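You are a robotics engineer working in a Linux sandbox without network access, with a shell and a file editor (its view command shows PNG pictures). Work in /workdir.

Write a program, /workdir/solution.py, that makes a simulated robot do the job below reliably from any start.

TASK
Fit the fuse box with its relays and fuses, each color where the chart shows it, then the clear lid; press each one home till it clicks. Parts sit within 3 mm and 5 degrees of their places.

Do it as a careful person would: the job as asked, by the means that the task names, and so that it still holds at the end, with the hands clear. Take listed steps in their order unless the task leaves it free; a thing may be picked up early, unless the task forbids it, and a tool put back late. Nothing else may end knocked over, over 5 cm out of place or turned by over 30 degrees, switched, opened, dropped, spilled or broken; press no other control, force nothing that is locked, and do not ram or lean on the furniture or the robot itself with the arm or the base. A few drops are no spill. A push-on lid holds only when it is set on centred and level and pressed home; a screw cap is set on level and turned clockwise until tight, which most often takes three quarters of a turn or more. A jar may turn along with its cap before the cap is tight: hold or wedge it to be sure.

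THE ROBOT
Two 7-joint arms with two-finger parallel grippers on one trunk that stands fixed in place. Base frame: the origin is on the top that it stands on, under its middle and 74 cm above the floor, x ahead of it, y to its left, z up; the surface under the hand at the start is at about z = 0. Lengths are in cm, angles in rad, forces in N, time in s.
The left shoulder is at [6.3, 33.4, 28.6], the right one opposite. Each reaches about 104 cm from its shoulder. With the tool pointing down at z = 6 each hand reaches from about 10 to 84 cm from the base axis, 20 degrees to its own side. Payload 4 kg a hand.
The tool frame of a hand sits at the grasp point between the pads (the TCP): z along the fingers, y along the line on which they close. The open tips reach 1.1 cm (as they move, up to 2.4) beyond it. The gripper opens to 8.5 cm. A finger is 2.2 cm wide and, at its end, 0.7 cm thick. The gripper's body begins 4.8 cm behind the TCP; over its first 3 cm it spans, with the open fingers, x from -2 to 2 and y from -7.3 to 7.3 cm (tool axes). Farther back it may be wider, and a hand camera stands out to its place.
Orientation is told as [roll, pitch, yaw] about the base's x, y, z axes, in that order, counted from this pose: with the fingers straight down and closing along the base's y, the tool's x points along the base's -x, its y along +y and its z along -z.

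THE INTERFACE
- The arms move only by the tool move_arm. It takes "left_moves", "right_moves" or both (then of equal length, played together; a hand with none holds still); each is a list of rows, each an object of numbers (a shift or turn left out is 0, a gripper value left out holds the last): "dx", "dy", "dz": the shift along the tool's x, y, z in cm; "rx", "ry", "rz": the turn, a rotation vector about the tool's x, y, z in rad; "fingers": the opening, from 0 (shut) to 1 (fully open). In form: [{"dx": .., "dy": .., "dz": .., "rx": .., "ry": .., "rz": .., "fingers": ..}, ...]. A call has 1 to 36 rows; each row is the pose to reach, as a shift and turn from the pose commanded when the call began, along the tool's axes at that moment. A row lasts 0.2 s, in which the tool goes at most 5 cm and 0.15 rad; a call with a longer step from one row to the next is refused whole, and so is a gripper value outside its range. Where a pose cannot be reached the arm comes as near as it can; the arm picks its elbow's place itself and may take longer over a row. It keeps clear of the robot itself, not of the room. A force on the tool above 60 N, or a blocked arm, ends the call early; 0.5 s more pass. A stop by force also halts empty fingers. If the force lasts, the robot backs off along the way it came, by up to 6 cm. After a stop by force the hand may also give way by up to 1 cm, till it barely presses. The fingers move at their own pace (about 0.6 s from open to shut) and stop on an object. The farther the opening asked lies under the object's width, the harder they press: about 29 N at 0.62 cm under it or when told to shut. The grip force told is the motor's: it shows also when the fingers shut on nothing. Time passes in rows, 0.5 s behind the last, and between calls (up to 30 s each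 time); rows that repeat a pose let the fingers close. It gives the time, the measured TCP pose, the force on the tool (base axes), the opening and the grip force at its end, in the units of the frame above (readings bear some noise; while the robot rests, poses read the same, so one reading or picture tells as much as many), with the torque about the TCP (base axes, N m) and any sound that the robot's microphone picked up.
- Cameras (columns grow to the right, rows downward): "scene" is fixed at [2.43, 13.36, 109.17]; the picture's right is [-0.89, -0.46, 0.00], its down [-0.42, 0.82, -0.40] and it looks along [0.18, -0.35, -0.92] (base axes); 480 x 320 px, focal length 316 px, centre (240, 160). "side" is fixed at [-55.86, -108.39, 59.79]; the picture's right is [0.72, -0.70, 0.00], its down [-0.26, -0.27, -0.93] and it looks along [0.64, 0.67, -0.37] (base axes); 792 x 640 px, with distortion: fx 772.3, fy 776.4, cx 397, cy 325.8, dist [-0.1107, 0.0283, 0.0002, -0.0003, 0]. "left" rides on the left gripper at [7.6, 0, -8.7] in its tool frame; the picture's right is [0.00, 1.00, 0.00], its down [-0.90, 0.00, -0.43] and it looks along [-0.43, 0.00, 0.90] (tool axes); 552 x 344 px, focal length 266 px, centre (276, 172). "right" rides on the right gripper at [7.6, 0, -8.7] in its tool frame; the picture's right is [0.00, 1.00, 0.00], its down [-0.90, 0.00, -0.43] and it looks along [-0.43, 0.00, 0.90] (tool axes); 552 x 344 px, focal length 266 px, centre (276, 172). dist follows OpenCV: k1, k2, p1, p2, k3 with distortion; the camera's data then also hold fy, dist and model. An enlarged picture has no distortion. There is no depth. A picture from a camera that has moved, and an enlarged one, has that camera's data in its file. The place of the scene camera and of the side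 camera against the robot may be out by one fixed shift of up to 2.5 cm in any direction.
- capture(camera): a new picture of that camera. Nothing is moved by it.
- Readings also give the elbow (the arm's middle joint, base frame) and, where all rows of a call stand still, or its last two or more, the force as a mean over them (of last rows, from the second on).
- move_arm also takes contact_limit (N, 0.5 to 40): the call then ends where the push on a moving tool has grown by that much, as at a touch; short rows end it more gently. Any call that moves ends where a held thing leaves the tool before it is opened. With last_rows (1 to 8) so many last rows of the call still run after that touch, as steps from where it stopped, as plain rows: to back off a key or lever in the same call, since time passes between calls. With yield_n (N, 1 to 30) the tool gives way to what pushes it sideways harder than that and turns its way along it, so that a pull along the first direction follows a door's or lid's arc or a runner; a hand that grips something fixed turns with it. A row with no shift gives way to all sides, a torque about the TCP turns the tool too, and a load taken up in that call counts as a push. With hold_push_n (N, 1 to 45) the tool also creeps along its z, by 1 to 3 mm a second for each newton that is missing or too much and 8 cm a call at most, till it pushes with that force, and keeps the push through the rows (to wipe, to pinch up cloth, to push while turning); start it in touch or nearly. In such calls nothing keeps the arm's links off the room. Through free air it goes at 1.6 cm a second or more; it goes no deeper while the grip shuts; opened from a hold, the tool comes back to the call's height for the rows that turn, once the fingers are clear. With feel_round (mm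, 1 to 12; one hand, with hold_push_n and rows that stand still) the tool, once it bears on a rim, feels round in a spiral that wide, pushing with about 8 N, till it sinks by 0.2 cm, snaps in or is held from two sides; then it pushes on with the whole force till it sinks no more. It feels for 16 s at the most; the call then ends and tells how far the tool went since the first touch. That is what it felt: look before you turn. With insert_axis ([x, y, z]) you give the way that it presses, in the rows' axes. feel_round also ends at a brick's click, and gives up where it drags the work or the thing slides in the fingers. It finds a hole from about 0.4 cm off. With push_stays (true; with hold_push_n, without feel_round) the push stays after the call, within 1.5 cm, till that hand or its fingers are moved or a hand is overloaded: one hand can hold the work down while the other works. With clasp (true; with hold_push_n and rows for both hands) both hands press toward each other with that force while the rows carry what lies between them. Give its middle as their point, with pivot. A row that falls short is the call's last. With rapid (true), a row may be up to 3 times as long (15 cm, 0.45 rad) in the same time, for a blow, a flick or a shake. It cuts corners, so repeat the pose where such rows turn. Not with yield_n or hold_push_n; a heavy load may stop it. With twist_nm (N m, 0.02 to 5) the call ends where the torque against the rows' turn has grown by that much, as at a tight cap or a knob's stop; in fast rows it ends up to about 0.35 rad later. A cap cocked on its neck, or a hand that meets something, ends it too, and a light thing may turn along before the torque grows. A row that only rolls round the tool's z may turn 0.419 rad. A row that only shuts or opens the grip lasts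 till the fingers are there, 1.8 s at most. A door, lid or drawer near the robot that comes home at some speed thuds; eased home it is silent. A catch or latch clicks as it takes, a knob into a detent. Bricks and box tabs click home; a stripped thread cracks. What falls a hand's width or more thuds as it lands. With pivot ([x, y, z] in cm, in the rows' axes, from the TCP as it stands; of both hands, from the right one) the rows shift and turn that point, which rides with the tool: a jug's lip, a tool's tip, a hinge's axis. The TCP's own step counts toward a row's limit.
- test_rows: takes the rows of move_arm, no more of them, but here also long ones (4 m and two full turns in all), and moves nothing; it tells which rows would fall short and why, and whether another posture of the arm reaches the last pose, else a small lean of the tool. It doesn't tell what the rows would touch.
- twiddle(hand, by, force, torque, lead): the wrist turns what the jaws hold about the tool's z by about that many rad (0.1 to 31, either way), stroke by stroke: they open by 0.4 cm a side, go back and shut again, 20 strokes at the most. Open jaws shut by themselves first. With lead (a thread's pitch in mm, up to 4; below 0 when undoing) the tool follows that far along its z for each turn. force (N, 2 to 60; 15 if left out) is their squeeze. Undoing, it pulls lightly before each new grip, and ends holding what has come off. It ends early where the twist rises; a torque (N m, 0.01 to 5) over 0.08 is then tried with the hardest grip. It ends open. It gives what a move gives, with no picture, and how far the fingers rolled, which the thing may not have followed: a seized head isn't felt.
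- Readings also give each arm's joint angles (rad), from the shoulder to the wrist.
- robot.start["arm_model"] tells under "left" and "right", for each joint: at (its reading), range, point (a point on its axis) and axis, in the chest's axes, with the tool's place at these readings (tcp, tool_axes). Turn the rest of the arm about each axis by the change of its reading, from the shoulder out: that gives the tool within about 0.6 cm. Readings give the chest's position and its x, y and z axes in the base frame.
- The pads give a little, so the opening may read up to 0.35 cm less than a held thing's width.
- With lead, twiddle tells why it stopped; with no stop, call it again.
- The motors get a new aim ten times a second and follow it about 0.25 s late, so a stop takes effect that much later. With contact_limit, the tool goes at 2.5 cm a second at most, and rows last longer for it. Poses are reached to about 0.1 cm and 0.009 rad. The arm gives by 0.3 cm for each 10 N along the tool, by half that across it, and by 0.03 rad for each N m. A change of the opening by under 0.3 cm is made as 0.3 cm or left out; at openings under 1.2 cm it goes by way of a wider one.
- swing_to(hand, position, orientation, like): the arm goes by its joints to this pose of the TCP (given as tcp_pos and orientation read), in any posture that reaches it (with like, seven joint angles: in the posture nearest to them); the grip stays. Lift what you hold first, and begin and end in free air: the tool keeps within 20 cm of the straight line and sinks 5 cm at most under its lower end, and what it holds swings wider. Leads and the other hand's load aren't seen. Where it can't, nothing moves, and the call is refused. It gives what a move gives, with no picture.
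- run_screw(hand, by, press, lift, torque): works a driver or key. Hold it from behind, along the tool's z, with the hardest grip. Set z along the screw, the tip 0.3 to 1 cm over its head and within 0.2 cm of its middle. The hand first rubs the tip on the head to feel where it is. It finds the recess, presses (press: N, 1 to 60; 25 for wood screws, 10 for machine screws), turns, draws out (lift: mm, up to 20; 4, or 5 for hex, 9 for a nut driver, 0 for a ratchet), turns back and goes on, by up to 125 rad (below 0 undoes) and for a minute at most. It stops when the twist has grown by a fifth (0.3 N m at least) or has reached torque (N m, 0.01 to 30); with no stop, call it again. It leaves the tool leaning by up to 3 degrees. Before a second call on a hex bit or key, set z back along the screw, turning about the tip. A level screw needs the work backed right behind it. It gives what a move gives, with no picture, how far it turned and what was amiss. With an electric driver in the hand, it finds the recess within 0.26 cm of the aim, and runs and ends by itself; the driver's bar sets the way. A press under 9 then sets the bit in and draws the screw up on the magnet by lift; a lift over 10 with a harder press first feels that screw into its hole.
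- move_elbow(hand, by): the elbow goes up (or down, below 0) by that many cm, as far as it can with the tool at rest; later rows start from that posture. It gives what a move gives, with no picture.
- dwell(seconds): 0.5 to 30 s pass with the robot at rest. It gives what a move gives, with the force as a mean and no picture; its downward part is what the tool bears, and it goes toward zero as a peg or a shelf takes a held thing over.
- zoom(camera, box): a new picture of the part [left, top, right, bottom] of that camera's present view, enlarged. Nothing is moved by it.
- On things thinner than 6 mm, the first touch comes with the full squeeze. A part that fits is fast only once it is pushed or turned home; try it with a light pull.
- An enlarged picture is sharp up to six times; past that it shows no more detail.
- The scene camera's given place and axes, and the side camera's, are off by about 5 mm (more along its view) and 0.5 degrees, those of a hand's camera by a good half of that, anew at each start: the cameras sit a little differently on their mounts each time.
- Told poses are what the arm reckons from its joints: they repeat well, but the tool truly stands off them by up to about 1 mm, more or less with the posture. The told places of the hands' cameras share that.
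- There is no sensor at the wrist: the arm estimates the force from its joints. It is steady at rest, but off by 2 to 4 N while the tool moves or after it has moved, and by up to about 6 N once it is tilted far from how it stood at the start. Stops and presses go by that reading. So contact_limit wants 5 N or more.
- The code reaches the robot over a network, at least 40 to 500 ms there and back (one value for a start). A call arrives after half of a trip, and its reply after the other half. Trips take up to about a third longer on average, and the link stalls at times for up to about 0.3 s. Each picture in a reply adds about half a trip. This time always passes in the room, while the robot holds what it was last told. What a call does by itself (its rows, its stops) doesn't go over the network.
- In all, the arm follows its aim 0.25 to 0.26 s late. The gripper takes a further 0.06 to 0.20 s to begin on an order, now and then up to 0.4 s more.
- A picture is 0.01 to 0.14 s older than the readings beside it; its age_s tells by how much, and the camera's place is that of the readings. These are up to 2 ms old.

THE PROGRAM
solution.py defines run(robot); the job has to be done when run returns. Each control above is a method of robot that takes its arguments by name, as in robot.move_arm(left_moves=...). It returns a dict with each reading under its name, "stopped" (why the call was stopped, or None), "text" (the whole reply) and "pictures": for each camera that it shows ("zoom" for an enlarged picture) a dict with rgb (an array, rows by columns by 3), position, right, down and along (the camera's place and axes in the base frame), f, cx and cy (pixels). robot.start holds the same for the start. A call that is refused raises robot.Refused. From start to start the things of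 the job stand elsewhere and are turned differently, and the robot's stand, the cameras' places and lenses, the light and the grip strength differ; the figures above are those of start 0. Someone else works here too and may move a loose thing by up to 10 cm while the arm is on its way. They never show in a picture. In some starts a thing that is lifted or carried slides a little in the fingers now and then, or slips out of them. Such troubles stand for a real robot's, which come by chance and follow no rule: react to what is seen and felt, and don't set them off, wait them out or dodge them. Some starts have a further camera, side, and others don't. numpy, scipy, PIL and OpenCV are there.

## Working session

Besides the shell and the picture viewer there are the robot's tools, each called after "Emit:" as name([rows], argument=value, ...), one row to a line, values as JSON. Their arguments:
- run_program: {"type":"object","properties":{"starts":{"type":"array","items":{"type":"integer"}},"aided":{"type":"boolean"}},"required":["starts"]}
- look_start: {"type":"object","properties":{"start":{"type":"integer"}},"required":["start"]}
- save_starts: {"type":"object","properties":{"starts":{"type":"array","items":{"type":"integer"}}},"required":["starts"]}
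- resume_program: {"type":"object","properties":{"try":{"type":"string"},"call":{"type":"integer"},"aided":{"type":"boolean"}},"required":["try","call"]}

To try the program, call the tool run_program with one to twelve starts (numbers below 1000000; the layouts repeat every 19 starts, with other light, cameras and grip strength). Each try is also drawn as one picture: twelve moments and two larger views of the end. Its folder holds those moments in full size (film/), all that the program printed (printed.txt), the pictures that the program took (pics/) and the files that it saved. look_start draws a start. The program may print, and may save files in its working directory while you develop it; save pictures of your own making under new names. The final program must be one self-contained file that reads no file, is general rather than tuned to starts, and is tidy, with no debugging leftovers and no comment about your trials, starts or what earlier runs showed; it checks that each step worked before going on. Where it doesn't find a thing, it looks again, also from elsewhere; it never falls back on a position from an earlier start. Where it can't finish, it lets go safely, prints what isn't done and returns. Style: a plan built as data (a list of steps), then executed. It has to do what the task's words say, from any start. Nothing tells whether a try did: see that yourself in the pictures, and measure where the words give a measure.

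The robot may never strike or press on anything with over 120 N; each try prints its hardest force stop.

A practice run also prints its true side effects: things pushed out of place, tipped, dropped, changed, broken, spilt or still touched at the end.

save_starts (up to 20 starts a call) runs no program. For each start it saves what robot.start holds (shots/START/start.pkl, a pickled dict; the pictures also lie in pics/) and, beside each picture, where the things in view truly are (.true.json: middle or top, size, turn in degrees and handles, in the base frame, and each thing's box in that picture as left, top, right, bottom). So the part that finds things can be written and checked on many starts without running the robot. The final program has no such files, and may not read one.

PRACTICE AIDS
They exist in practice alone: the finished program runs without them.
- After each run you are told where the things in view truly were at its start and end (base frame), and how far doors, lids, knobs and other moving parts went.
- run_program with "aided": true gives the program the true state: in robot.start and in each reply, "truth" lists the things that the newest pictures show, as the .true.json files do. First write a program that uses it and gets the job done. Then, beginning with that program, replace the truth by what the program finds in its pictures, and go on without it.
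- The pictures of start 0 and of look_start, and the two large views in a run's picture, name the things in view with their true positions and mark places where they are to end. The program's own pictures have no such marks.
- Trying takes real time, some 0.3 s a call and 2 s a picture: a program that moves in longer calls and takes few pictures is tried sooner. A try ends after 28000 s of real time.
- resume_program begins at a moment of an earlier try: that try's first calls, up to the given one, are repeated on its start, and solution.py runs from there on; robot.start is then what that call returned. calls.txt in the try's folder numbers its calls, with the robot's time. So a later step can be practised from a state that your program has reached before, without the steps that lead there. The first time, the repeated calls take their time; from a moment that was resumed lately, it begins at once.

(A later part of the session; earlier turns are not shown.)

Emit:
run_program(starts=[77,78,81,82,91,92], aided=true)

```text
start 77: the program ran to its end; ended at 3646 s after 1501 calls; force stops 0; side effects: none; picture: runs/026_start77/film.png
truly, at the start (base frame, cm): green fuse middle [24.0, -48.6, 0.7], turned -20.0 degrees; pink fuse middle [2.3, -21.5, 0.7], turned -64.0 degrees; red fuse middle [28.9, -27.5, 0.7], turned 75.0 degrees; blue fuse middle [40.5, -47.6, 0.7], turned 118.0 degrees; yellow fuse middle [14.7, -20.4, 0.7], turned -116.0 degrees; blue fuse middle [32.8, -34.9, 0.7], turned 170.0 degrees; pink fuse middle [19.6, -36.4, 0.7], turned 43.0 degrees; yellow fuse middle [34.7, -10.7, 0.7], turned 177.0 degrees; red fuse middle [20.9, -41.7, 0.7], turned -61.0 degrees; green fuse middle [31.0, -54.9, 0.7], turned 69.0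 degrees; gray relay middle [2.3, 17.6, 1.2], turned 20.0 degrees; orange relay middle [12.1, -15.2, 1.2], turned -30.0 degrees; white relay middle [17.0, 21.9, 1.2], turned 124.0 degrees; gray relay middle [7.1, 8.0, 1.2], turned -105.0 degrees; clear lid middle [39.6, 17.2, 2.9], turned -95.0 degrees; fuse chart middle [48.2, -17.8, 13.3], turned -93.0 degrees
truly, at the end (base frame, cm): green fuse middle [23.8, -0.9, 4.4], turned -90.0 degrees; pink fuse middle [23.8, -4.4, 4.2], turned -90.0 degrees; red fuse middle [23.8, -8.0, 4.2], turned -91.0 degrees; blue fuse middle [19.4, -0.8, 4.2], turned -90.0 degrees; yellow fuse middle [19.4, -8.0, 4.2], turned -90.0 degrees; blue fuse middle [23.8, -11.6, 4.2], turned -90.0 degrees; pink fuse middle [19.4, -4.4, 4.2], turned -90.0 degrees; red fuse middle [19.4, -11.6, 4.2], turned -90.0 degrees; green fuse middle [19.4, -15.2, 4.2], turned -90.0 degrees; gray relay middle [28.5, -15.2, 4.8], turned -90.0 degrees; orange relay middle [28.5, -5.6, 4.8], turned -90.0 degrees; white relay middle [28.5, -10.4, 4.8], turned -90.0 degrees; gray relay middle [28.5, -0.8, 4.8], turned -90.0 degrees; clear lid middle [24.0, -8.0, 6.2], turned -90.0 degrees
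All parts and the lid have clicked home.

start 78: the program ran to its end; ended at 3512 s after 1546 calls; force stops 0; side effects: none; picture: runs/026_start78/film.png
truly, at the start (base frame, cm): green fuse middle [28.4, -20.7, 0.7], turned -114.0 degrees; pink fuse middle [31.7, -2.0, 0.7], turned 110.0 degrees; red fuse middle [1.8, -23.5, 0.7], turned -37.0 degrees; blue fuse middle [21.6, -20.8, 0.7], turned -23.0 degrees; yellow fuse middle [29.7, 27.9, 0.7], turned 55.0 degrees; blue fuse middle [13.3, 0.2, 0.7], turned 152.0 degrees; pink fuse middle [33.1, 11.7, 0.7], turned -83.0 degrees; yellow fuse middle [26.2, -7.1, 0.7], turned 169.0 degrees; red fuse middle [9.3, 5.3, 0.7], turned 157.0 degrees; green fuse middle [5.0, -7.5, 0.7], turned -30.0 degrees; gray relay middle [23.3, 36.1, 1.2], turned -16.0 degrees; orange relay middle [6.7, 50.1, 1.2], turned 42.0 degrees; white relay middle [32.3, 35.5, 1.2], turned -101.0 degrees; gray relay middle [7.0, 11.2, 1.2], turned 166.0 degrees; clear lid middle [40.4, 53.1, 2.9], turned 57.0 degrees; fuse chart middle [51.1, 11.0, 13.3], turned -84.0 degrees
truly, at the end (base frame, cm): green fuse middle [14.4, 9.8, 4.2], turned 90.0 degrees; pink fuse middle [14.4, 20.6, 4.2], turned -90.0 degrees; red fuse middle [18.8, 17.0, 4.2], turned -90.0 degrees; blue fuse middle [14.4, 24.2, 4.3], turned -90.0 degrees; yellow fuse middle [18.8, 9.8, 4.2], turned -90.0 degrees; blue fuse middle [18.8, 13.4, 4.2], turned -90.0 degrees; pink fuse middle [18.8, 20.6, 4.2], turned -90.0 degrees; yellow fuse middle [14.4, 17.0, 4.2], turned -90.0 degrees; red fuse middle [14.4, 13.4, 4.2], turned -90.0 degrees; green fuse middle [18.8, 24.2, 4.2], turned -90.0 degrees; gray relay middle [23.5, 9.8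, 4.8], turned 90.0 degrees; orange relay middle [23.5, 19.4, 4.8], turned -90.0 degrees; white relay middle [23.5, 14.6, 4.8], turned -90.0 degrees; gray relay middle [23.5, 24.2, 4.8], turned -90.0 degrees; clear lid middle [19.0, 17.0, 6.2], turned -90.0 degrees
All parts and the lid have clicked home.

start 81: the program ran to its end; ended at 2879 s after 1294 calls; force stops 0; side effects: none; picture: runs/026_start81/film.png
truly, at the start (base frame, cm): green fuse middle [14.0, 6.9, 0.7], turned -70.0 degrees; pink fuse middle [38.8, 12.8, 0.7], turned -61.0 degrees; red fuse middle [33.7, 12.7, 0.7], turned 171.0 degrees; blue fuse middle [15.0, -7.9, 0.7], turned 144.0 degrees; yellow fuse middle [15.7, 0.2, 0.7], turned 100.0 degrees; blue fuse middle [34.9, 1.6, 0.7], turned 25.0 degrees; pink fuse middle [52.2, 15.7, 0.7], turned -97.0 degrees; yellow fuse middle [34.4, -11.7, 0.7], turned 86.0 degrees; red fuse middle [62.1, 17.8, 0.7], turned 84.0 degrees; green fuse middle [26.3, 3.7, 0.7], turned -38.0 degrees; gray relay middle [61.2, 32.4, 1.2], turned -101.0 degrees; orange relay middle [88.1, 12.5, 1.2], turned 178.0 degrees; white relay middle [90.1, -5.6, 1.2], turned 122.0 degrees; gray relay middle [89.5, 19.9, 1.2], turned 31.0 degrees; clear lid middle [76.3, 2.2, 2.9], turned -93.0 degrees; fuse chart middle [46.2, -28.6, 13.3], turned 168.0 degrees
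truly, at the end (base frame, cm): green fuse middle [44.8, 10.6, 4.3], turned -180.0 degrees; pink fuse middle [55.6, 10.6, 4.2], turned -180.0 degrees; red fuse middle [52.0, 6.2, 4.2], turned -180.0 degrees; blue fuse middle [59.2, 10.6, 4.2], turned -180.0 degrees; yellow fuse middle [52.0, 10.6, 4.2], turned -180.0 degrees; blue fuse middle [48.4, 6.2, 4.2], turned -180.0 degrees; pink fuse middle [55.6, 6.2, 4.2], turned -180.0 degrees; yellow fuse middle [44.8, 6.2, 4.2], turned 180.0 degrees; red fuse middle [48.4, 10.6, 4.2], turned -180.0 degrees; green fuse middle [59.2, 6.2, 4.2], turned -180.0 degrees; gray relay middle [44.8, 1.5, 4.8], turned 180.0 degrees; orange relay middle [54.4, 1.5, 4.8], turned -180.0 degrees; white relay middle [49.6, 1.5, 4.8], turned -180.0 degrees; gray relay middle [59.2, 1.5, 4.8], turned -180.0 degrees; clear lid middle [52.0, 6.0, 6.2], turned -180.0 degrees
All parts and the lid have clicked home.

start 82: the program ran to its end; ended at 3155 s after 1588 calls; force stops 0; side effects: none; picture: runs/026_start82/film.png
truly, at the start (base frame, cm): green fuse middle [15.7, -11.3, 0.7], turned 131.0 degrees; pink fuse middle [26.0, -14.7, 0.7], turned -15.0 degrees; red fuse middle [4.3, -9.5, 0.7], turned -83.0 degrees; blue fuse middle [22.1, -26.9, 0.7], turned -170.0 degrees; yellow fuse middle [25.0, -19.5, 0.7], turned 65.0 degrees; blue fuse middle [7.2, 12.0, 0.7], turned -69.0 degrees; pink fuse middle [31.3, -33.9, 0.7], turned -166.0 degrees; yellow fuse middle [-1.5, -11.1, 0.7], turned -118.0 degrees; red fuse middle [36.2, 0.1, 0.7], turned -179.0 degrees; green fuse middle [33.1, -17.6, 0.7], turned -148.0 degrees; gray relay middle [32.1, 16.6, 1.2], turned 60.0 degrees; orange relay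 middle [13.9, 11.5, 1.2], turned 98.0 degrees; white relay middle [6.5, 20.0, 1.2], turned -15.0 degrees; gray relay middle [13.6, 2.7, 1.2], turned -16.0 degrees; clear lid middle [43.0, 33.6, 2.9], turned 144.0 degrees; fuse chart middle [54.5, -9.0, 13.3], turned -76.0 degrees
truly, at the end (base frame, cm): green fuse middle [23.8, 9.2, 4.2], turned -90.0 degrees; pink fuse middle [23.8, 5.6, 4.2], turned -90.0 degrees; red fuse middle [19.4, -1.6, 4.2], turned -90.0 degrees; blue fuse middle [23.8, -1.6, 4.2], turned -90.0 degrees; yellow fuse middle [23.8, -5.2, 4.2], turned -89.0 degrees; blue fuse middle [19.4, 9.2, 4.2], turned -90.0 degrees; pink fuse middle [19.4, 5.6, 4.2], turned -90.0 degrees; yellow fuse middle [19.4, 2.0, 4.2], turned -90.0 degrees; red fuse middle [23.8, 2.0, 4.2], turned -90.0 degrees; green fuse middle [19.4, -5.2, 4.3], turned 90.0 degrees; gray relay middle [28.5, -5.2, 4.8], turned -90.0 degrees; orange relay middle [28.5, 4.4, 4.8], turned -90.0 degrees; white relay middle [28.5, -0.4, 4.8], turned -90.0 degrees; gray relay middle [28.5, 9.3, 4.8], turned -90.0 degrees; clear lid middle [24.0, 2.0, 6.2], turned 90.0 degrees
All parts and the lid have clicked home.

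start 91: the program ran to its end; ended at 2579 s after 1234 calls; force stops 0; side effects: none; picture: runs/026_start91/film.png
truly, at the start (base frame, cm): green fuse middle [9.1, -4.1, 0.7], turned 177.0 degrees; pink fuse middle [42.4, 8.3, 0.7], turned 123.0 degrees; red fuse middle [9.5, -18.8, 0.7], turned 19.0 degrees; blue fuse middle [45.8, 2.8, 0.7], turned -178.0 degrees; yellow fuse middle [41.7, 20.1, 0.7], turned 154.0 degrees; blue fuse middle [32.1, -34.4, 0.7], turned -72.0 degrees; pink fuse middle [35.9, -8.7, 0.7], turned -142.0 degrees; yellow fuse middle [37.5, 2.6, 0.7], turned -32.0 degrees; red fuse middle [23.0, -10.7, 0.7], turned -30.0 degrees; green fuse middle [21.7, -2.9, 0.7], turned -153.0 degrees; gray relay middle [15.4, 37.1, 1.2], turned 41.0 degrees; orange relay middle [10.8, 13.9, 1.2], turned -66.0 degrees; white relay middle [40.3, 40.7, 1.2], turned -109.0 degrees; gray relay middle [45.2, 27.3, 1.2], turned -118.0 degrees; clear lid middle [39.0, 57.8, 2.9], turned 118.0 degrees; fuse chart middle [63.1, 6.5, 13.3], turned -100.0 degrees
truly, at the end (base frame, cm): green fuse middle [24.4, 9.8, 4.2], turned -90.0 degrees; pink fuse middle [28.8, 20.6, 4.2], turned -90.0 degrees; red fuse middle [24.4, 13.4, 4.2], turned -89.0 degrees; blue fuse middle [28.8, 13.4, 4.3], turned -90.0 degrees; yellow fuse middle [28.8, 9.8, 4.2], turned -90.0 degrees; blue fuse middle [24.4, 24.2, 4.3], turned -90.0 degrees; pink fuse middle [24.4, 20.6, 4.3], turned -90.0 degrees; yellow fuse middle [24.4, 17.0, 4.2], turned -90.0 degrees; red fuse middle [28.8, 17.0, 4.2], turned -90.0 degrees; green fuse middle [28.8, 24.2, 4.2], turned -90.0 degrees; gray relay middle [33.5, 9.8, 4.8], turned -90.0 degrees; orange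 relay middle [33.5, 19.4, 4.8], turned -90.0 degrees; white relay middle [33.5, 14.7, 4.9], turned -90.0 degrees; gray relay middle [33.5, 24.2, 4.8], turned -90.0 degrees; clear lid middle [29.0, 17.0, 6.2], turned -90.0 degrees
All parts and the lid have clicked home.

start 92: the program ran to its end; ended at 3957 s after 1737 calls; force stops 1, the hardest at 60 N; side effects: none; picture: runs/026_start92/film.png
truly, at the start (base frame, cm): green fuse middle [12.4, -8.4, 0.7], turned 60.0 degrees; pink fuse middle [0.8, -26.5, 0.7], turned 30.0 degrees; red fuse middle [25.8, -52.8, 0.7], turned 123.0 degrees; blue fuse middle [15.6, -31.0, 0.7], turned -5.0 degrees; yellow fuse middle [13.0, -36.6, 0.7], turned -34.0 degrees; blue fuse middle [24.0, -34.9, 0.7], turned -145.0 degrees; pink fuse middle [32.7, -25.1, 0.7], turned 82.0 degrees; yellow fuse middle [36.5, -11.5, 0.7], turned 37.0 degrees; red fuse middle [26.7, -47.4, 0.7], turned -178.0 degrees; green fuse middle [13.5, -21.7, 0.7], turned 12.0 degrees; gray relay middle [18.4, 17.1, 1.2], turned -164.0 degrees; orange relay middle [20.1, 39.5, 1.2], turned -1.0 degrees; white relay middle [3.9, 15.7, 1.2], turned 3.0 degrees; gray relay middle [12.0, -15.7, 1.2], turned -86.0 degrees; clear lid middle [40.4, 24.3, 2.9], turned 149.0 degrees; fuse chart middle [58.5, -12.3, 13.3], turned -104.0 degrees
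truly, at the end (base frame, cm): green fuse middle [19.4, -15.2, 4.2], turned -90.0 degrees; pink fuse middle [19.4, -4.4, 4.2], turned -90.0 degrees; red fuse middle [19.4, -11.6, 4.2], turned -90.0 degrees; blue fuse middle [23.8, -11.6, 4.2], turned -90.0 degrees; yellow fuse middle [19.4, -8.0, 4.2], turned -90.0 degrees; blue fuse middle [19.4, -0.8, 4.3], turned 90.0 degrees; pink fuse middle [23.8, -4.4, 4.2], turned -90.0 degrees; yellow fuse middle [23.8, -15.2, 4.2], turned 90.0 degrees; red fuse middle [23.8, -8.0, 4.2], turned -89.0 degrees; green fuse middle [23.8, -0.8, 4.2], turned -90.0 degrees; gray relay middle [28.5, -15.2, 4.8], turned -90.0 degrees; orange relay middle [28.4, -5.6, 4.9], turned -90.0 degrees; white relay middle [28.5, -10.4, 4.9], turned -90.0 degrees; gray relay middle [28.5, -0.8, 4.8], turned -90.0 degrees; clear lid middle [24.0, -8.0, 6.2], turned 90.0 degrees
All parts and the lid have clicked home.
```

```bash
cd /workdir; grep -n "STEP fit socket 5" -A32 runs/026_start77/log.txt | cut -c1-200
```

```text
97:[257 727s 578r] STEP fit socket 5
98-[260 736s 586r]   measure green fit=0.78 certain=True | true green fuse d=[-0.04 -0.08  0.  ] zz=1.000 xx=1.000 tilt=90
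99-[260 736s 586r] MOVE green fuse [ 23.96 -48.68   0.7 ] right -> [21.  15.   0.7] side cost 4.0 slant 0.25 w 1.7
100-[264 744s 592r]   measure green fit=0.80 certain=False | true green fuse d=[-0.04 -0.09  0.  ] zz=1.000 xx=1.000 tilt=90
101-[266 751s 596r]   lower 8 h=0.01 calls=1
102-[267 753s 597r]   grip 1.73
103-[274 775s 615r]   lower 5 h=0.40 calls=1
104-[276 778s 617r] MOVE green fuse [21.  15.   0.7] right -> [ 9.   15.    1.45] up cost 4.1 slant 0.78 w 1.7
105-[280 786s 622r]   measure green fit=0.84 certain=False | true green fuse d=[-0.04 -0.16  0.  ] zz=1.000 xx=1.000 tilt=90
106-[282 793s 626r]   lower 8 h=0.03 calls=1
107-[283 794s 627r]   grip 1.67
108-[288 816s 646r]   lower 5 h=0.56 calls=1
109-[290 819s 648r] MOVE green fuse [ 9.   15.    1.45] right -> [23.8  -0.95  4.25] up cost 1.5 slant 0.00 w 1.7
110-[294 826s 655r]   measure green fit=0.84 certain=True | true green fuse d=[ 0.06 -0.11 -0.05] zz=1.000 xx=1.000 tilt=0
111-[296 834s 659r]   lower 8 h=-0.06 calls=1
112-[297 835s 660r]   grip 1.73
113-[300 840s 667r]   note new [] gone [('yellow', 17.2, -17.6, 4.8)] moved []
114-[301 840s 668r]   box [0.03 0.01] -0.02  | true green fuse d=[ 0.06 -0.06  0.03] zz=1.000 xx=1.000 tilt=0
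115-[303 849s 674r]   lower 6 h=0.79 calls=1
116-[304 853s 678r]   heard snap
117-[304 853s 678r]   push/feel 20 went [ 0.   -0.01  0.78] z 6.78 w 1.67 True [0.0, 0.3, 2.4] ): the force on the tool change
118-[306 857s 681r] STEP fit socket 6
119-[309 861s 686r]   measure pink fit=0.82 certain=True | true pink fuse d=[ 0.04 -0.11  0.  ] zz=1.000 xx=1.000 tilt=90
120-[309 861s 688r] MOVE pink fuse [  2.34 -21.61   0.7 ] left -> [21.  15.   0.7] side cost 8.1 slant 0.50 w 1.7
121-[315 884s 702r]   measure pink fit=0.71 certain=False | true pink fuse d=[-0.07  0.03  0.  ] zz=1.000 xx=1.000 tilt=90
122-[317 892s 705r]   lower 8 h=-0.05 calls=1
123-[318 894s 706r]   grip 1.73
124-[324 910s 721r]   lower 5 h=0.43 calls=1
125-[326 913s 725r] MOVE pink fuse [21.  15.   0.7] right -> [15.   12.    1.45] up cost 7.0 slant 0.72 w 1.7
126-[332 929s 736r]   measure pink fit=0.90 certain=True | true pink fuse d=[ 0.01 -0.15  0.  ] zz=1.000 xx=1.000 tilt=90
127-[334 936s 740r]   lower 8 h=-0.05 calls=1
128-[335 938s 741r]   grip 1.73
129-[341 959s 763r]   lower 5 h=0.42 calls=1
```

```bash
cd /workdir && grep -n "STEP fit the lid" -A200 runs/026_start92/log.txt | cut -c1-240 | grep -v "  note" | head -90
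```

```text
344:[926 2350s 1726r] STEP fit the lid
346-[928 2354s 1729r] PRINT fit the lid: the lid is not where it was
347-[931 2359s 1733r]   measure black fit=0.75 certain=True | true clear lid d=[ 0.08 -0.09  0.  ] zz=1.000 xx=1.000 tilt=0
348-[931 2359s 1733r] MOVE lid [40.48 24.21  4.95] left -> [23.83 -8.18  8.25] up cost 1.3 slant 0.00 w 1.36
349-[935 2368s 1739r]   measure black fit=0.71 certain=True | true clear lid d=[-0.14  0.01  0.  ] zz=1.000 xx=1.000 tilt=0
350-[937 2377s 1742r]   lower 8 h=0.03 calls=1
351-[938 2379s 1743r]   grip 1.41
352-[939 2381s 1745r]   stopped stopped in row 5 (left hand): the held thing left the tool; the commanded pose is now the measured one
353-[939 2381s 1745r]   MISS left [ 0.04 -0.03  4.18 -0.    0.   -0.  ] [40.31 24.31 15.75] [ 0.23  0.31 -0.02  2.03  0.01  0.8   0.28] [-0.7, 3.7, -1.5] []
354-[939 2381s 1745r] PRINT fit the lid: the left hand did not get there: stopped in row 5 (left hand): the held thing left the tool; the commanded pose is now the measured one
357-[961 2398s 1764r]   measure black fit=0.49 certain=True | true clear lid d=[ 0.53 -0.31  4.  ] zz=1.000 xx=1.000 tilt=0
358-[970 2408s 1777r]   LID fit=1.09 [40.05 24.23  4.95] [0. 0. 1.] [40.05 24.23  2.9 ] [([40.1, 24.2, 2.9], 0)]
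359-[970 2408s 1777r] MOVE lid [40.05 24.23  4.95] left -> [23.83 -8.18  8.25] up cost 1.1 slant 0.00 w 1.36
361-[974 2418s 1782r]   measure black fit=0.72 certain=True | true clear lid d=[ 0.13 -0.08  0.  ] zz=1.000 xx=1.000 tilt=0
362-[976 2427s 1786r]   lower 8 h=0.01 calls=1
363-[977 2428s 1787r]   grip 1.41
364-[981 2436s 1792r]   heard thud
365-[984 2440s 1795r]   grip 0.0
366-[986 2440s 1796r] DROP lid [ 26.29 -10.04  23.21] -> [([2.4, 8.0, 5.6], 21)]
367-[986 2440s 1796r] PRINT fit the lid: forced drop
374-[1046 2545s 1868r]   measure black fit=0.25 certain=True | true clear lid d=[37.09 15.51 -2.7 ] zz=1.000 xx=0.990 tilt=21
375-[1055 2560s 1882r]   LID fit=0.22 [79.37  3.09  4.95] [0. 0. 1.] [79.37  3.09  2.9 ] [([31.8, -10.6, 5.6], 21)]
376-[1055 2560s 1882r]   COLOUR black -> None
377-[1055 2560s 1882r] PRINT fit the lid: the lid is not to be made out
383-[1161 2777s 2030r]   measure black fit=0.27 certain=True | true red fuse d=[-1.24  0.98  4.75] zz=1.000 xx=-0.999 tilt=0
384-[1170 2789s 2045r]   LID fit=0.75 [ 34.32 -10.33   7.68] [-0.01  0.35  0.94] [ 33.61 -10.26   5.75] [([33.6, -10.3, 5.6], 21)]
385-[1170 2789s 2046r] MOVE lid [ 34.32 -10.33   7.68] left -> [33.   18.    4.95] up cost 4.5 slant 0.36 w 6.5
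386-[1174 2801s 2053r]   measure black fit=0.49 certain=True | true clear lid d=[ 0.8  -0.34 -0.1 ] zz=0.938 xx=1.000 tilt=21
387-[1176 2810s 2057r]   lower 8 h=0.02 calls=1
388-[1177 2812s 2058r]   grip 6.4
389-[1182 2831s 2072r]   lower 5 h=0.54 calls=1
390-[1187 2836s 2077r]   measure black fit=0.55 certain=True | true clear lid d=[-0.18 -0.05  0.  ] zz=1.000 xx=1.000 tilt=0
391-[1196 2853s 2093r]   LID fit=1.06 [32.86 18.01  4.95] [0. 0. 1.] [32.86 18.01  2.9 ] [([32.9, 18.0, 2.9], 0)]
392-[1196 2853s 2093r] MOVE lid [32.86 18.01  4.95] left -> [23.83 -8.18  8.25] up cost 1.5 slant 0.00 w 1.36
393-[1200 2864s 2099r]   measure black fit=0.70 certain=True | true clear lid d=[0.01 0.08 0.  ] zz=1.000 xx=1.000 tilt=0
394-[1202 2873s 2102r]   lower 8 h=-0.04 calls=1
395-[1203 2874s 2104r]   grip 1.41
396-[1210 2890s 2114r]   grip 0.0
397-[1212 2890s 2115r] DROP lid [24.79 -1.99 17.23] -> [([-7.8, 2.5, 6.4], 15)]
398-[1212 2890s 2115r] PRINT fit the lid: forced drop
402-[1422 3308s 2402r]   measure black fit=0.44 certain=True | true red fuse d=[ 0.19 -1.01  4.75] zz=1.000 xx=-1.000 tilt=0
403-[1431 3321s 2416r]   LID fit=0.60 [26.44 -1.77  8.44] [-0.11  0.13  0.99] [26.16 -1.96  6.42] [([26.1, -2.0, 6.5], 10)]
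404-[1431 3321s 2417r] MOVE lid [26.44 -1.77  8.44] left -> [33.   18.    4.95] up cost 2.8 slant 0.17 w 1.36
405-[1435 3335s 2423r]   measure black fit=0.46 certain=True | true clear lid d=[ 0.26  0.37 -0.05] zz=0.986 xx=0.994 tilt=10
406-[1437 3344s 2428r]   lower 8 h=-0.05 calls=1
407-[1438 3345s 2429r]   grip 1.41
409-[1443 3363s 2442r]   lower 5 h=0.50 calls=1
410-[1448 3369s 2447r]   measure black fit=0.34 certain=True | true clear lid d=[ 0.38 -0.28  4.  ] zz=1.000 xx=1.000 tilt=0
411-[1457 3384s 2462r]   LID fit=1.09 [33.06 17.76  4.95] [0. 0. 1.] [33.06 17.76  2.9 ] [([33.1, 17.8, 2.9], 0)]
412-[1457 3384s 2462r] MOVE lid [33.06 17.76  4.95] left -> [23.83 -8.18  8.25] up cost 1.2 slant 0.00 w 1.36
413-[1461 3395s 2468r]   measure black fit=0.71 certain=True | true clear lid d=[-0.1   0.09  0.  ] zz=1.000 xx=1.000 tilt=0
414-[1463 3404s 2472r]   lower 8 h=-0.07 calls=1
415-[1464 3406s 2473r]   grip 1.41
416-[1468 3414s 2480r]   heard thud
417-[1471 3418s 2482r]   grip 0.0
418-[1473 3418s 2483r] DROP lid [23.77 -8.23 20.21] -> [([2.4, -1.8, 6.5], 16)]
419-[1473 3418s 2483r] PRINT fit the lid: forced drop
424-[1552 3567s 2594r]   MISS left [-0.15 -0.75 -0.76  0.02 -0.01  0.  ] [29.66 -3.63 12.82] [ 0.79  0.55 -0.04  1.79 -0.3   0.87  1.59] [10.0, -4.4, 9.7] []
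426-[1654 3762s 2736r]   MISS left [-0.05 -0.67 -0.69  0.02  0.   -0.  ] [29.5  -3.66 12.79] [ 0.83  0.54  0.02  1.8  -0.35  0.88  1.63] [10.7, -5.5, 7.8] []
427-[1680 3821s 2776r]   measure black fit=0.34 certain=True | true clear lid d=[0.6  1.04 0.4 ] zz=1.000 xx=1.000 tilt=16
428-[1689 3834s 2790r]   LID fit=0.76 [ 21.52 -10.91   8.61] [ 0.17 -0.24  0.96] [ 21.99 -10.54   6.65] [([22.0, -10.4, 6.5], 16)]
429-[1689 3834s 2791r] MOVE lid [ 21.52 -10.91   8.61] left -> [33.   18.    4.95] up cost 5.3 slant 0.40 w 1.36
430-[1693 3851s 2798r]   measure black fit=0.51 certain=True | true clear lid d=[-0.38 -0.49  0.08] zz=0.957 xx=0.985 tilt=16
431-[1695 3859s 2802r]   lower 8 h=0.05 calls=1
432-[1696 3861s 2803r]   grip 1.41
433-[1702 3885s 2820r]   lower 5 h=0.60 calls=1
434-[1707 3890s 2824r]   measure black fit=0.46 certain=True | true clear lid d=[-0.13 -0.44  4.  ] zz=1.000 xx=1.000 tilt=0
435-[1716 3902s 2837r]   LID fit=1.11 [33.06 18.05  4.95] [0. 0. 1.] [33.06 18.05  2.9 ] [([33.1, 18.1, 2.9], 0)]
436-[1716 3902s 2837r] MOVE lid [33.06 18.05  4.95] left -> [23.83 -8.18  8.25] up cost 1.2 slant 0.00 w 1.36
437-[1720 3911s 2841r]   measure black fit=0.71 certain=True | true clear lid d=[-0.01  0.1   0.  ] zz=1.000 xx=1.000 tilt=0
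438-[1722 3920s 2845r]   lower 8 h=0.01 calls=1
439-[1723 3921s 2845r]   grip 1.41
440-[1727 3929s 2853r]   box [0. 0.] 0.0 same | true clear lid d=[-0.03  0.13 -0.1 ] zz=1.000 xx=1.000 tilt=0
441-[1729 3942s 2861r]   lower 6 h=0.09 calls=1
442-[1730 3946s 2863r]   heard snap
443-[1730 3946s 2863r]   push/feel 34 went [-0.06 -0.04  0.12] z 10.11 w 1.41 True [0.9, 0.2, -2.9] : the force on the tool changed
444-[1732 3950s 2865r] STEP clear the hands
445-[1734 3957s 2868r] PRINT All parts and the lid have clicked home.
```

```bash
cd /workdir && cat src/g_plan.py src/h_work.py
```

```text
# ---------------------------------------------------------------------------- planning a move

# A way to hold a thing: the tool's pose, the thing's pose in the tool, its width, the opening before.
Grasp = namedtuple("Grasp", "tool held width opening cost")
# Take a thing with a grasp, coming from one posture; set it at a goal, coming from another.
Move = namedtuple("Move", "cost hand grasp take goal put")
RELEASE_GAP = 0.7
ON_ANY_SIDE = [ON_WIDE_SIDE @ turn("z", quarter * np.pi / 2) for quarter in range(4)]


def grasps(thing, axes, slants, skews=(0.0,), offsets=((0.0, 0.0),), gap=1.2):
    """Grasps that close along the level ones of a thing's axes; axes and slants map to their costs.

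    A slant above zero has the camera on the upper side; a skew turns the thing as the fingers
    shut; an offset moves the pads along the thing and up.
    """
    kind, frame = thing.kind, thing.frame
    up = int(np.abs(frame[2, :3]).argmax())
    normal, half = frame[:3, up] * np.sign(frame[2, up]), kind.half[up]
    level_axes, found = [axis for axis in axes if axis != up and abs(frame[2, axis]) < 0.6], []
    for axis, sign, slant, (along, higher) in itertools.product(level_axes, (1, -1), slants, offsets):
        across, pins = sign * frame[:3, axis], kind.pins * (axis == 2)
        width, length = 2 * kind.half[axis] + pins, 2 * kind.half[3 - up - axis]
        ahead = 0.45 * abs(np.sin(slant))
        if abs(slant) > 0.6:
            ahead = min(ahead, max(length / 2, 0.7) - 0.25 - PAD_HALF * np.cos(slant))
        height = max(half - kind.grip, 0.2 - half + PAD_HALF * abs(np.sin(slant))) + higher * half
        level = pose(np.column_stack([np.cross(normal, across), across, -normal]),
                     carry(frame, (0, 0, -pins / 2)) + height * normal)
        tool = shift(ahead * np.sign(slant) + along) @ turn("y", slant) @ shift(z=-finger_reach(width))
        held = np.linalg.inv(level @ tool) @ frame
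        for skew in skews:
            opening = round(width * np.cos(skew) + min(length, 3.4) * abs(np.sin(skew)) + gap, 1)
            cost = axes[axis] + 6 * abs(across[2]) + slants[slant] + 3 * abs(skew) + abs(along) + 2 * higher
            found.append(Grasp(level @ turn("z", skew) @ tool, held, width, min(opening, FULL_OPENING), cost))
    return found


def top_grasps(thing):
    """Grasps with which an upright thing can be set in; a little slanted where the arm needs the room."""
    axes = {1: 0} if thing.kind is LID else {0: 0, 1: 0.2}
    return grasps(thing, axes, {0.0: 0}) + grasps(thing, axes, {0.25: 5, -0.25: 5}, offsets=((0.0, 0.2),))


def slanted_grasps(thing):
    """Grasps from the side of a lying part's top end, which allow a quarter turn to upright."""
    found = grasps(thing, {0: 0, 1: 0}, {0.87: 0, 0.97: 0.4, 0.78: 0.4, -0.72: 1.5})
    return [grasp for grasp in found if grasp.held[2, 2] < 0]


def any_grasps(thing, cramped):
    """Grasps good enough to carry a thing elsewhere; with many more where it lies cramped."""
    axes = {0: 2, 1: 0} if thing.kind is LID else {0: 0, 1: 0, 2: 0.7}
    slants = np.arange(-0.8, 1.15, 0.1) if cramped else (0, 0.25, 0.5, 0.75, 0.9, -0.25, -0.5, -0.75)
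    slants = {slant: 1.5 * abs(slant) + (slant < -0.01) for slant in slants}
    if not cramped:
        return grasps(thing, axes, slants)
    offsets = list(itertools.product((0.0, 0.6, -0.6), (0.0, 0.35)))
    return grasps(thing, axes, slants, (0.0, 0.2, -0.2, 0.4, -0.4, 0.6, -0.6), offsets, 0.7)


def approach(tools, kind):
    """The poses by which the hand comes to each of some poses: along its fingers, then straight down."""
    raised = shift(z=1.5 + kind.pins) @ tools
    return np.stack([raised @ shift(z=-STAND_OFF), raised @ shift(z=-STAND_OFF / 2), raised, tools], -3)


class Planner:
    """Finds moves that bring a thing nearer to being fitted."""

    def __init__(self, place):
        self.place, self.rig = place, place.rig

    def entries(self, hand, tools, costs, kind, space, way):
        """Cheapest first: (cost, index, posture) from which a hand gets to one of some poses."""
        roomy = np.flatnonzero(space.room_for_hand(tools) > 0.1)
        paths = approach(tools[roomy], kind)
        index, joints, strain = self.rig.arms[hand].postures(paths[:, 0])
        totals = costs[roomy][index] + strain + way(joints)
        order = np.argsort(totals)
        for start in range(0, len(order), 100):
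            some = order[start:start + 100]
            clear = space.stroke(joints[some], paths[index[some], 1:])[1]
            totals[some] += 0.6 * np.maximum(0, 3.5 - space.clearance(joints[some]))
            for i in sorted(some[clear > 0.1], key=totals.item):
                yield totals[i], roomy[index[i]], joints[i]

    def takes(self, thing, options, without, hands):
        """The best few (cost, hand, grasp, posture) for taking a thing."""
        found = []
        for hand, opening in itertools.product(hands, {grasp.opening for grasp in options}):
            some = [grasp for grasp in options if grasp.opening == opening]
            tools, costs = np.array([grasp.tool for grasp in some]), np.array([grasp.cost for grasp in some])
            space, best = self.place.space(hand, opening, without=without), {}
            for cost, i, joints in self.entries(hand, tools, costs, thing.kind, space,
                                                lambda joints: self.place.effort(hand, joints) * (thing is without)):
                best.setdefault(i, (cost, hand, some[i], joints))
                if len(best) > 5:
                    break
            found += best.values()
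        return sorted(found, key=lambda take: take[0])[:24]

    def puts(self, hand, grasp, start, thing, goals, costs, without):
        """Cheapest first: (cost, goal, posture) for setting a held thing at one of some goals."""
        tools = goals @ np.linalg.inv(grasp.held)
        load = None if any(map(self.place.on_box, goals[:1, :3, 3])) else (thing.kind, grasp.held)
        space = self.place.space(hand, grasp.width + RELEASE_GAP, load, without)
        for cost, i, joints in self.entries(hand, tools, costs, thing.kind, space,
                                            lambda joints: 0.4 * np.abs(joints - start).max(1)
                                            + self.place.aversion(hand, joints)):
            yield cost, goals[i], joints

    def passable(self, thing, move):
        """Whether the arm finds its way to the thing, and with it to the goal."""
        place, hand = self.place, move.hand
        empty = place.space(hand, move.grasp.opening)
        laden = place.space(hand, move.grasp.width, (thing.kind, move.grasp.held), thing)
        return (place.route(hand, self.rig.joints(hand), move.take, empty) is not None
                and place.route(hand, move.take, move.put, laden) is not None)

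    def move(self, thing, options, goals, costs, sequel=None):
        """The cheapest move of a thing to one of some goals, or None.

        sequel(thing there, hand) tells what the move after it would cost that hand.
        """
        best, sequels = None, {}
        for cost, hand, grasp, take in self.takes(thing, options, thing, HANDS) if len(goals) else ():
            if best and cost + costs.min() > best.cost - 0.4:
                break
            found, allowed = best, len(sequels) + 24
            for more, goal, put in self.puts(hand, grasp, take, thing, goals, costs, thing):
                if (found and cost + more > found.cost - 0.3) or len(sequels) > allowed:
                    break
                key = goal.tobytes()
                if key not in sequels:
                    sequels[key] = {h: sequel(Thing(thing.colour, goal, True), h) if sequel else 0 for h in HANDS}
                after = min(max(0, later - 0.8) + 0.8 * (h != hand) for h, later in sequels[key].items())
                if cost + more + after < (found.cost if found else np.inf):
                    found = Move(cost + more + after, hand, grasp, take, goal, put)
            if found is not best and self.passable(thing, found):
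                best = found
        return best

    def bench_goals(self, thing, attitudes, avoid=None):
        """Poses at free spots, near the box, handy for the arms and away from a point to avoid; and their costs."""
        room = 10.0 if thing.kind is LID else 3.5
        spots, gaps = self.place.free_spots(room, thing)
        spans = np.array([np.linalg.norm(spots[:, :2] - arm.shoulder[:2], axis=1) for arm in self.rig.arms.values()])
        costs = (np.linalg.norm(spots - self.place.box[:3, 3], axis=1) / 40
                 + np.linalg.norm(spots - thing.position, axis=1) / 80
                 + np.maximum(0, room + 5 - gaps) / 4 + np.maximum(0, np.abs(spans - 48).min(0) - 8) / 5)
        for spot in self.place.trouble_spots():
            costs += np.linalg.norm(spots[:, :2] - spot[:2], axis=1) < 4
        if avoid is not None:
            away = np.linalg.norm((spots - avoid)[:, :2], axis=1)
            costs += np.maximum(0, room + 18 - away) / 2
            costs[away < np.linalg.norm((thing.position - avoid)[:2]) + 4] = np.inf
        chosen = []
        for i in np.argsort(costs)[:np.isfinite(costs).sum()]:
            if len(chosen) < 16 and all(np.linalg.norm(spots[i] - spots[j]) > 5 for j in chosen):
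                chosen.append(i)
        turns = [turn("z", yaw) @ resting(thing.kind, attitude)
                 for attitude in attitudes for yaw in np.arange(0, 6.2, np.pi / 6)]
        goals = np.array([shift(*spots[i]) @ t for i in chosen for t in turns])
        return goals.reshape(-1, 4, 4), np.repeat(costs[chosen], len(turns))

    def relocate(self, thing, sequel=None, avoid=None):
        """A move to a free spot on the bench."""
        as_it_is = [ON_HEAD] if thing.frame[2, 2] < -0.7 and sequel is None else []
        goals = self.bench_goals(thing, [np.eye(4)] if thing.upright else ON_ANY_SIDE + as_it_is, avoid)
        return ((thing.mishaps < 3 and self.move(thing, any_grasps(thing, False), *goals, sequel))
                or self.move(thing, any_grasps(thing, True), *goals, sequel))

    def put_aside(self, hand, thing, grasp):
        """A goal on the bench for a thing that is held, and the posture to come from."""
        joints, space = self.rig.joints(hand), self.place.space(hand)
        goals = self.bench_goals(thing, [np.eye(4)] + ON_ANY_SIDE * (thing.kind is not LID))
        for _, goal, posture in itertools.islice(self.puts(hand, grasp, joints, thing, *goals, None), 12):
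            if self.place.route(hand, joints, posture, space) is not None:
                return goal, posture
        raise Trouble(f"there is no place to put the {thing}")

    def next_move(self, thing, socket):
        """The next move of a thing on its way to its socket, or None."""
        home = self.place.box @ shift(socket.x, socket.y, socket.kind.seat)
        homes, flips = np.array([home, home @ turn("z", np.pi)]), np.array([0, 0 if thing.kind is LID else 6.0])

        def seating(there, hand):
            takes = self.takes(there, top_grasps(there), thing, [hand])
            return min((cost + next(self.puts(hand, grasp, take, there, homes, flips, thing), [np.inf])[0] - 0.4
                        for cost, _, grasp, take in takes), default=np.inf)

        def standing(there, hand):
            return min((take[0] for take in self.takes(there, slanted_grasps(there), thing, [hand])), default=np.inf)

        move, settled = None, not (leaning(thing.frame) or thing in self.place.strays())
        if settled and thing.upright:
            move = self.move(thing, top_grasps(thing), homes, flips)
        elif settled and abs(thing.frame[2, 2]) < 0.5:
            move = self.move(thing, slanted_grasps(thing), *self.bench_goals(thing, [np.eye(4)]), seating)
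        return (move or self.relocate(thing, seating if thing.upright else standing)
                or self.relocate(thing, avoid=thing.position))
# ---------------------------------------------------------------------------- handling

class Worker:
    """Carries out moves: takes a thing, and sets it down or presses it home."""

    def __init__(self, survey):
        self.survey, self.place, self.rig = survey, survey.place, survey.rig
        self.way_out = None

    def carry_out(self, thing, move, socket=None):
        self.take(thing, move)
        self.carry_to(move.put)
        if self.place.on_box(move.goal[:3, 3]):
            self.set_in(socket, move.goal)
        else:
            self.set_down(move.goal)

    def go_in(self, hand, tool, kind):
        """Come from the stand-off to just above a pose, and note the way back."""
        high, _, raised, _ = approach(tool, kind)
        self.way_out = hand, [raised, high]
        if self.rig.lower(hand, raised, 0.5, 10) > 0.3:
            raise Trouble(f"the {hand} hand met something on its way down")

    def back_out(self):
        """Leave the bench or the box by the way that the hand came."""
        if self.way_out:
            (hand, path), self.way_out = self.way_out, None
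            if self.rig.tool(hand)[2, 3] > path[0][2, 3]:
                path = path[1:]
            self.rig.glide(hand, path)

    def take(self, thing, move):
        """Go to a thing, look once more, grip it and lift it."""
        rig, hand, grasp, planned = self.rig, move.hand, move.grasp, thing.frame
        rig.grip(hand, grasp.opening)
        if not self.place.travel(hand, move.take):
            raise Trouble(f"the {hand} arm finds no way to the {thing}")
        colour = thing.colour
        if not self.survey.measure(hand, thing)[0]:
            thing.measured = False
            raise Trouble(f"the {thing} is not to be made out")
        change = difference(planned, thing.frame)
        if np.linalg.norm(change[:3]) > 0.8 or np.linalg.norm(change[3:]) > 0.15 or colour != thing.colour:
            raise Trouble(f"the {thing} is not as it was")
        tool = thing.frame @ np.linalg.inv(planned) @ grasp.tool
        self.go_in(hand, tool, thing.kind)
        thing.measured = False
        if rig.lower(hand, tool, 0.4, 8) > 0.3:
            raise Trouble(f"the fingers met something above the {thing}")
        miss = difference(rig.tool(hand), tool)
        opening = rig.grip(hand, 0)
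        if not -0.45 < opening - grasp.width < 0.45:
            rig.grip(hand, grasp.opening)
            raise Trouble(f"the fingers did not close on the {thing}")
        self.place.load = Load(hand, thing, grasp._replace(held=shift(miss[0], 0, miss[2]) @ grasp.held), opening)
        self.place.loose.remove(thing)
        self.back_out()

    def slipped(self):
        load = self.place.load
        return load is not None and self.rig.opening(load.hand) < load.opening - 0.45

    def check_load(self):
        if self.slipped():
            raise Trouble(f"the {self.place.load.thing} slipped out of the fingers")

    def carry_to(self, posture):
        hand, thing, _, _ = self.place.load
        self.check_load()
        if not self.place.travel(hand, posture):
            raise Trouble(f"the {hand} arm finds no way with the {thing}")
        self.check_load()

    def let_go(self, frame):
        """Open the fingers and record the thing as resting at a pose."""
        hand, thing, grasp, opening = self.place.load
        self.rig.grip(hand, max(opening, grasp.width) + RELEASE_GAP)
        self.place.load, thing.frame, thing.measured = None, frame, not leaning(thing.frame)
        thing.moves += 1
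        self.place.loose.append(thing)

    def set_down(self, goal):
        """Lower the held thing onto a spot of the bench, if that is still free."""
        hand, thing, grasp, _ = self.place.load
        self.survey.note(self.place.photo(hand))
        tool = goal @ np.linalg.inv(grasp.held)
        if self.place.space(hand).room_for_hand(tool[None])[0] < -0.1:
            raise Trouble(f"the spot for the {thing} is no longer free")
        self.go_in(hand, tool, thing.kind)
        self.rig.lower(hand, shift(z=-0.4) @ tool, 0.12, 5, 0.65)
        self.check_load()
        self.let_go(goal)
        self.back_out()

    def give_up(self):
        """As a last resort, lower the held thing where it is till it rests, let go and rise."""
        hand = self.place.load.hand
        start = self.rig.tool(hand)
        self.rig.lower(hand, shift(z=-0.4 - self.place.carried().bottom) @ start, 0.4, 5)
        self.let_go(self.place.carried().frame)
        self.rig.glide(hand, [shift(z=3) @ start])

    def set_in(self, socket, goal):
        """Feel the held thing into its socket and push it home till it clicks."""
        rig, place = self.rig, self.place
        hand, thing, grasp, _ = place.load
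        home = self.survey.locate_box(hand, socket) @ np.linalg.inv(place.box) @ goal
        if place.strays():
            raise Trouble("something loose lies on the box")
        tool = home @ np.linalg.inv(grasp.held)
        sink = DECK - Thing(thing.colour, home, True).bottom
        self.go_in(hand, tool, thing.kind)
        rig.clicked = False
        proud = rig.lower(hand, tool, 0.12, 6, sink + 0.3)
        if proud > sink + 0.8:
            raise Trouble(f"the {thing} met something above its socket")
        if proud > sink - 0.3:
            rig.feel_in(hand, 24)
            proud = rig.tool(hand)[2, 3] - tool[2, 3]
        self.check_load()
        if not rig.clicked and (proud > sink - 0.3 or apart(rig.tool(hand), tool) > 0.7):
            raise Trouble(f"the {thing} did not go into its socket")
        rig.push(hand, thing.kind.push)
        self.way_out = hand, approach(rig.tool(hand), thing.kind)[[2, 0]]
        self.let_go(goal)
        if not rig.clicked:
            self.press(hand, thing, home)
        place.loose.remove(thing)
        place.fitted[socket] = thing
        self.back_out()

    def press(self, hand, thing, home):
        """Press a thing that stands in its socket home with the shut finger tips, easing off between pushes."""
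        rig = self.rig
        tool = pose(rig.tool(hand)[:3, :3], carry(home, (0, 0, thing.kind.half[2]))) @ shift(z=-finger_reach(0))
        above = shift(z=2.2) @ tool
        self.way_out = hand, [above, shift(z=STAND_OFF) @ tool]
        rig.glide(hand, [above])
        rig.grip(hand, 0)
        for force in (20, 26, 32, 38):
            rig.lower(hand, shift(z=-0.2) @ tool, 0.15, 6, 1.5)
            rig.push(hand, force)
            proud = rig.tool(hand)[2, 3] - tool[2, 3]
            rig.glide(hand, [above])
            if rig.clicked:
                return
        thing.frame = shift(z=proud) @ thing.frame
        raise Trouble(f"the {thing} did not click home")
```

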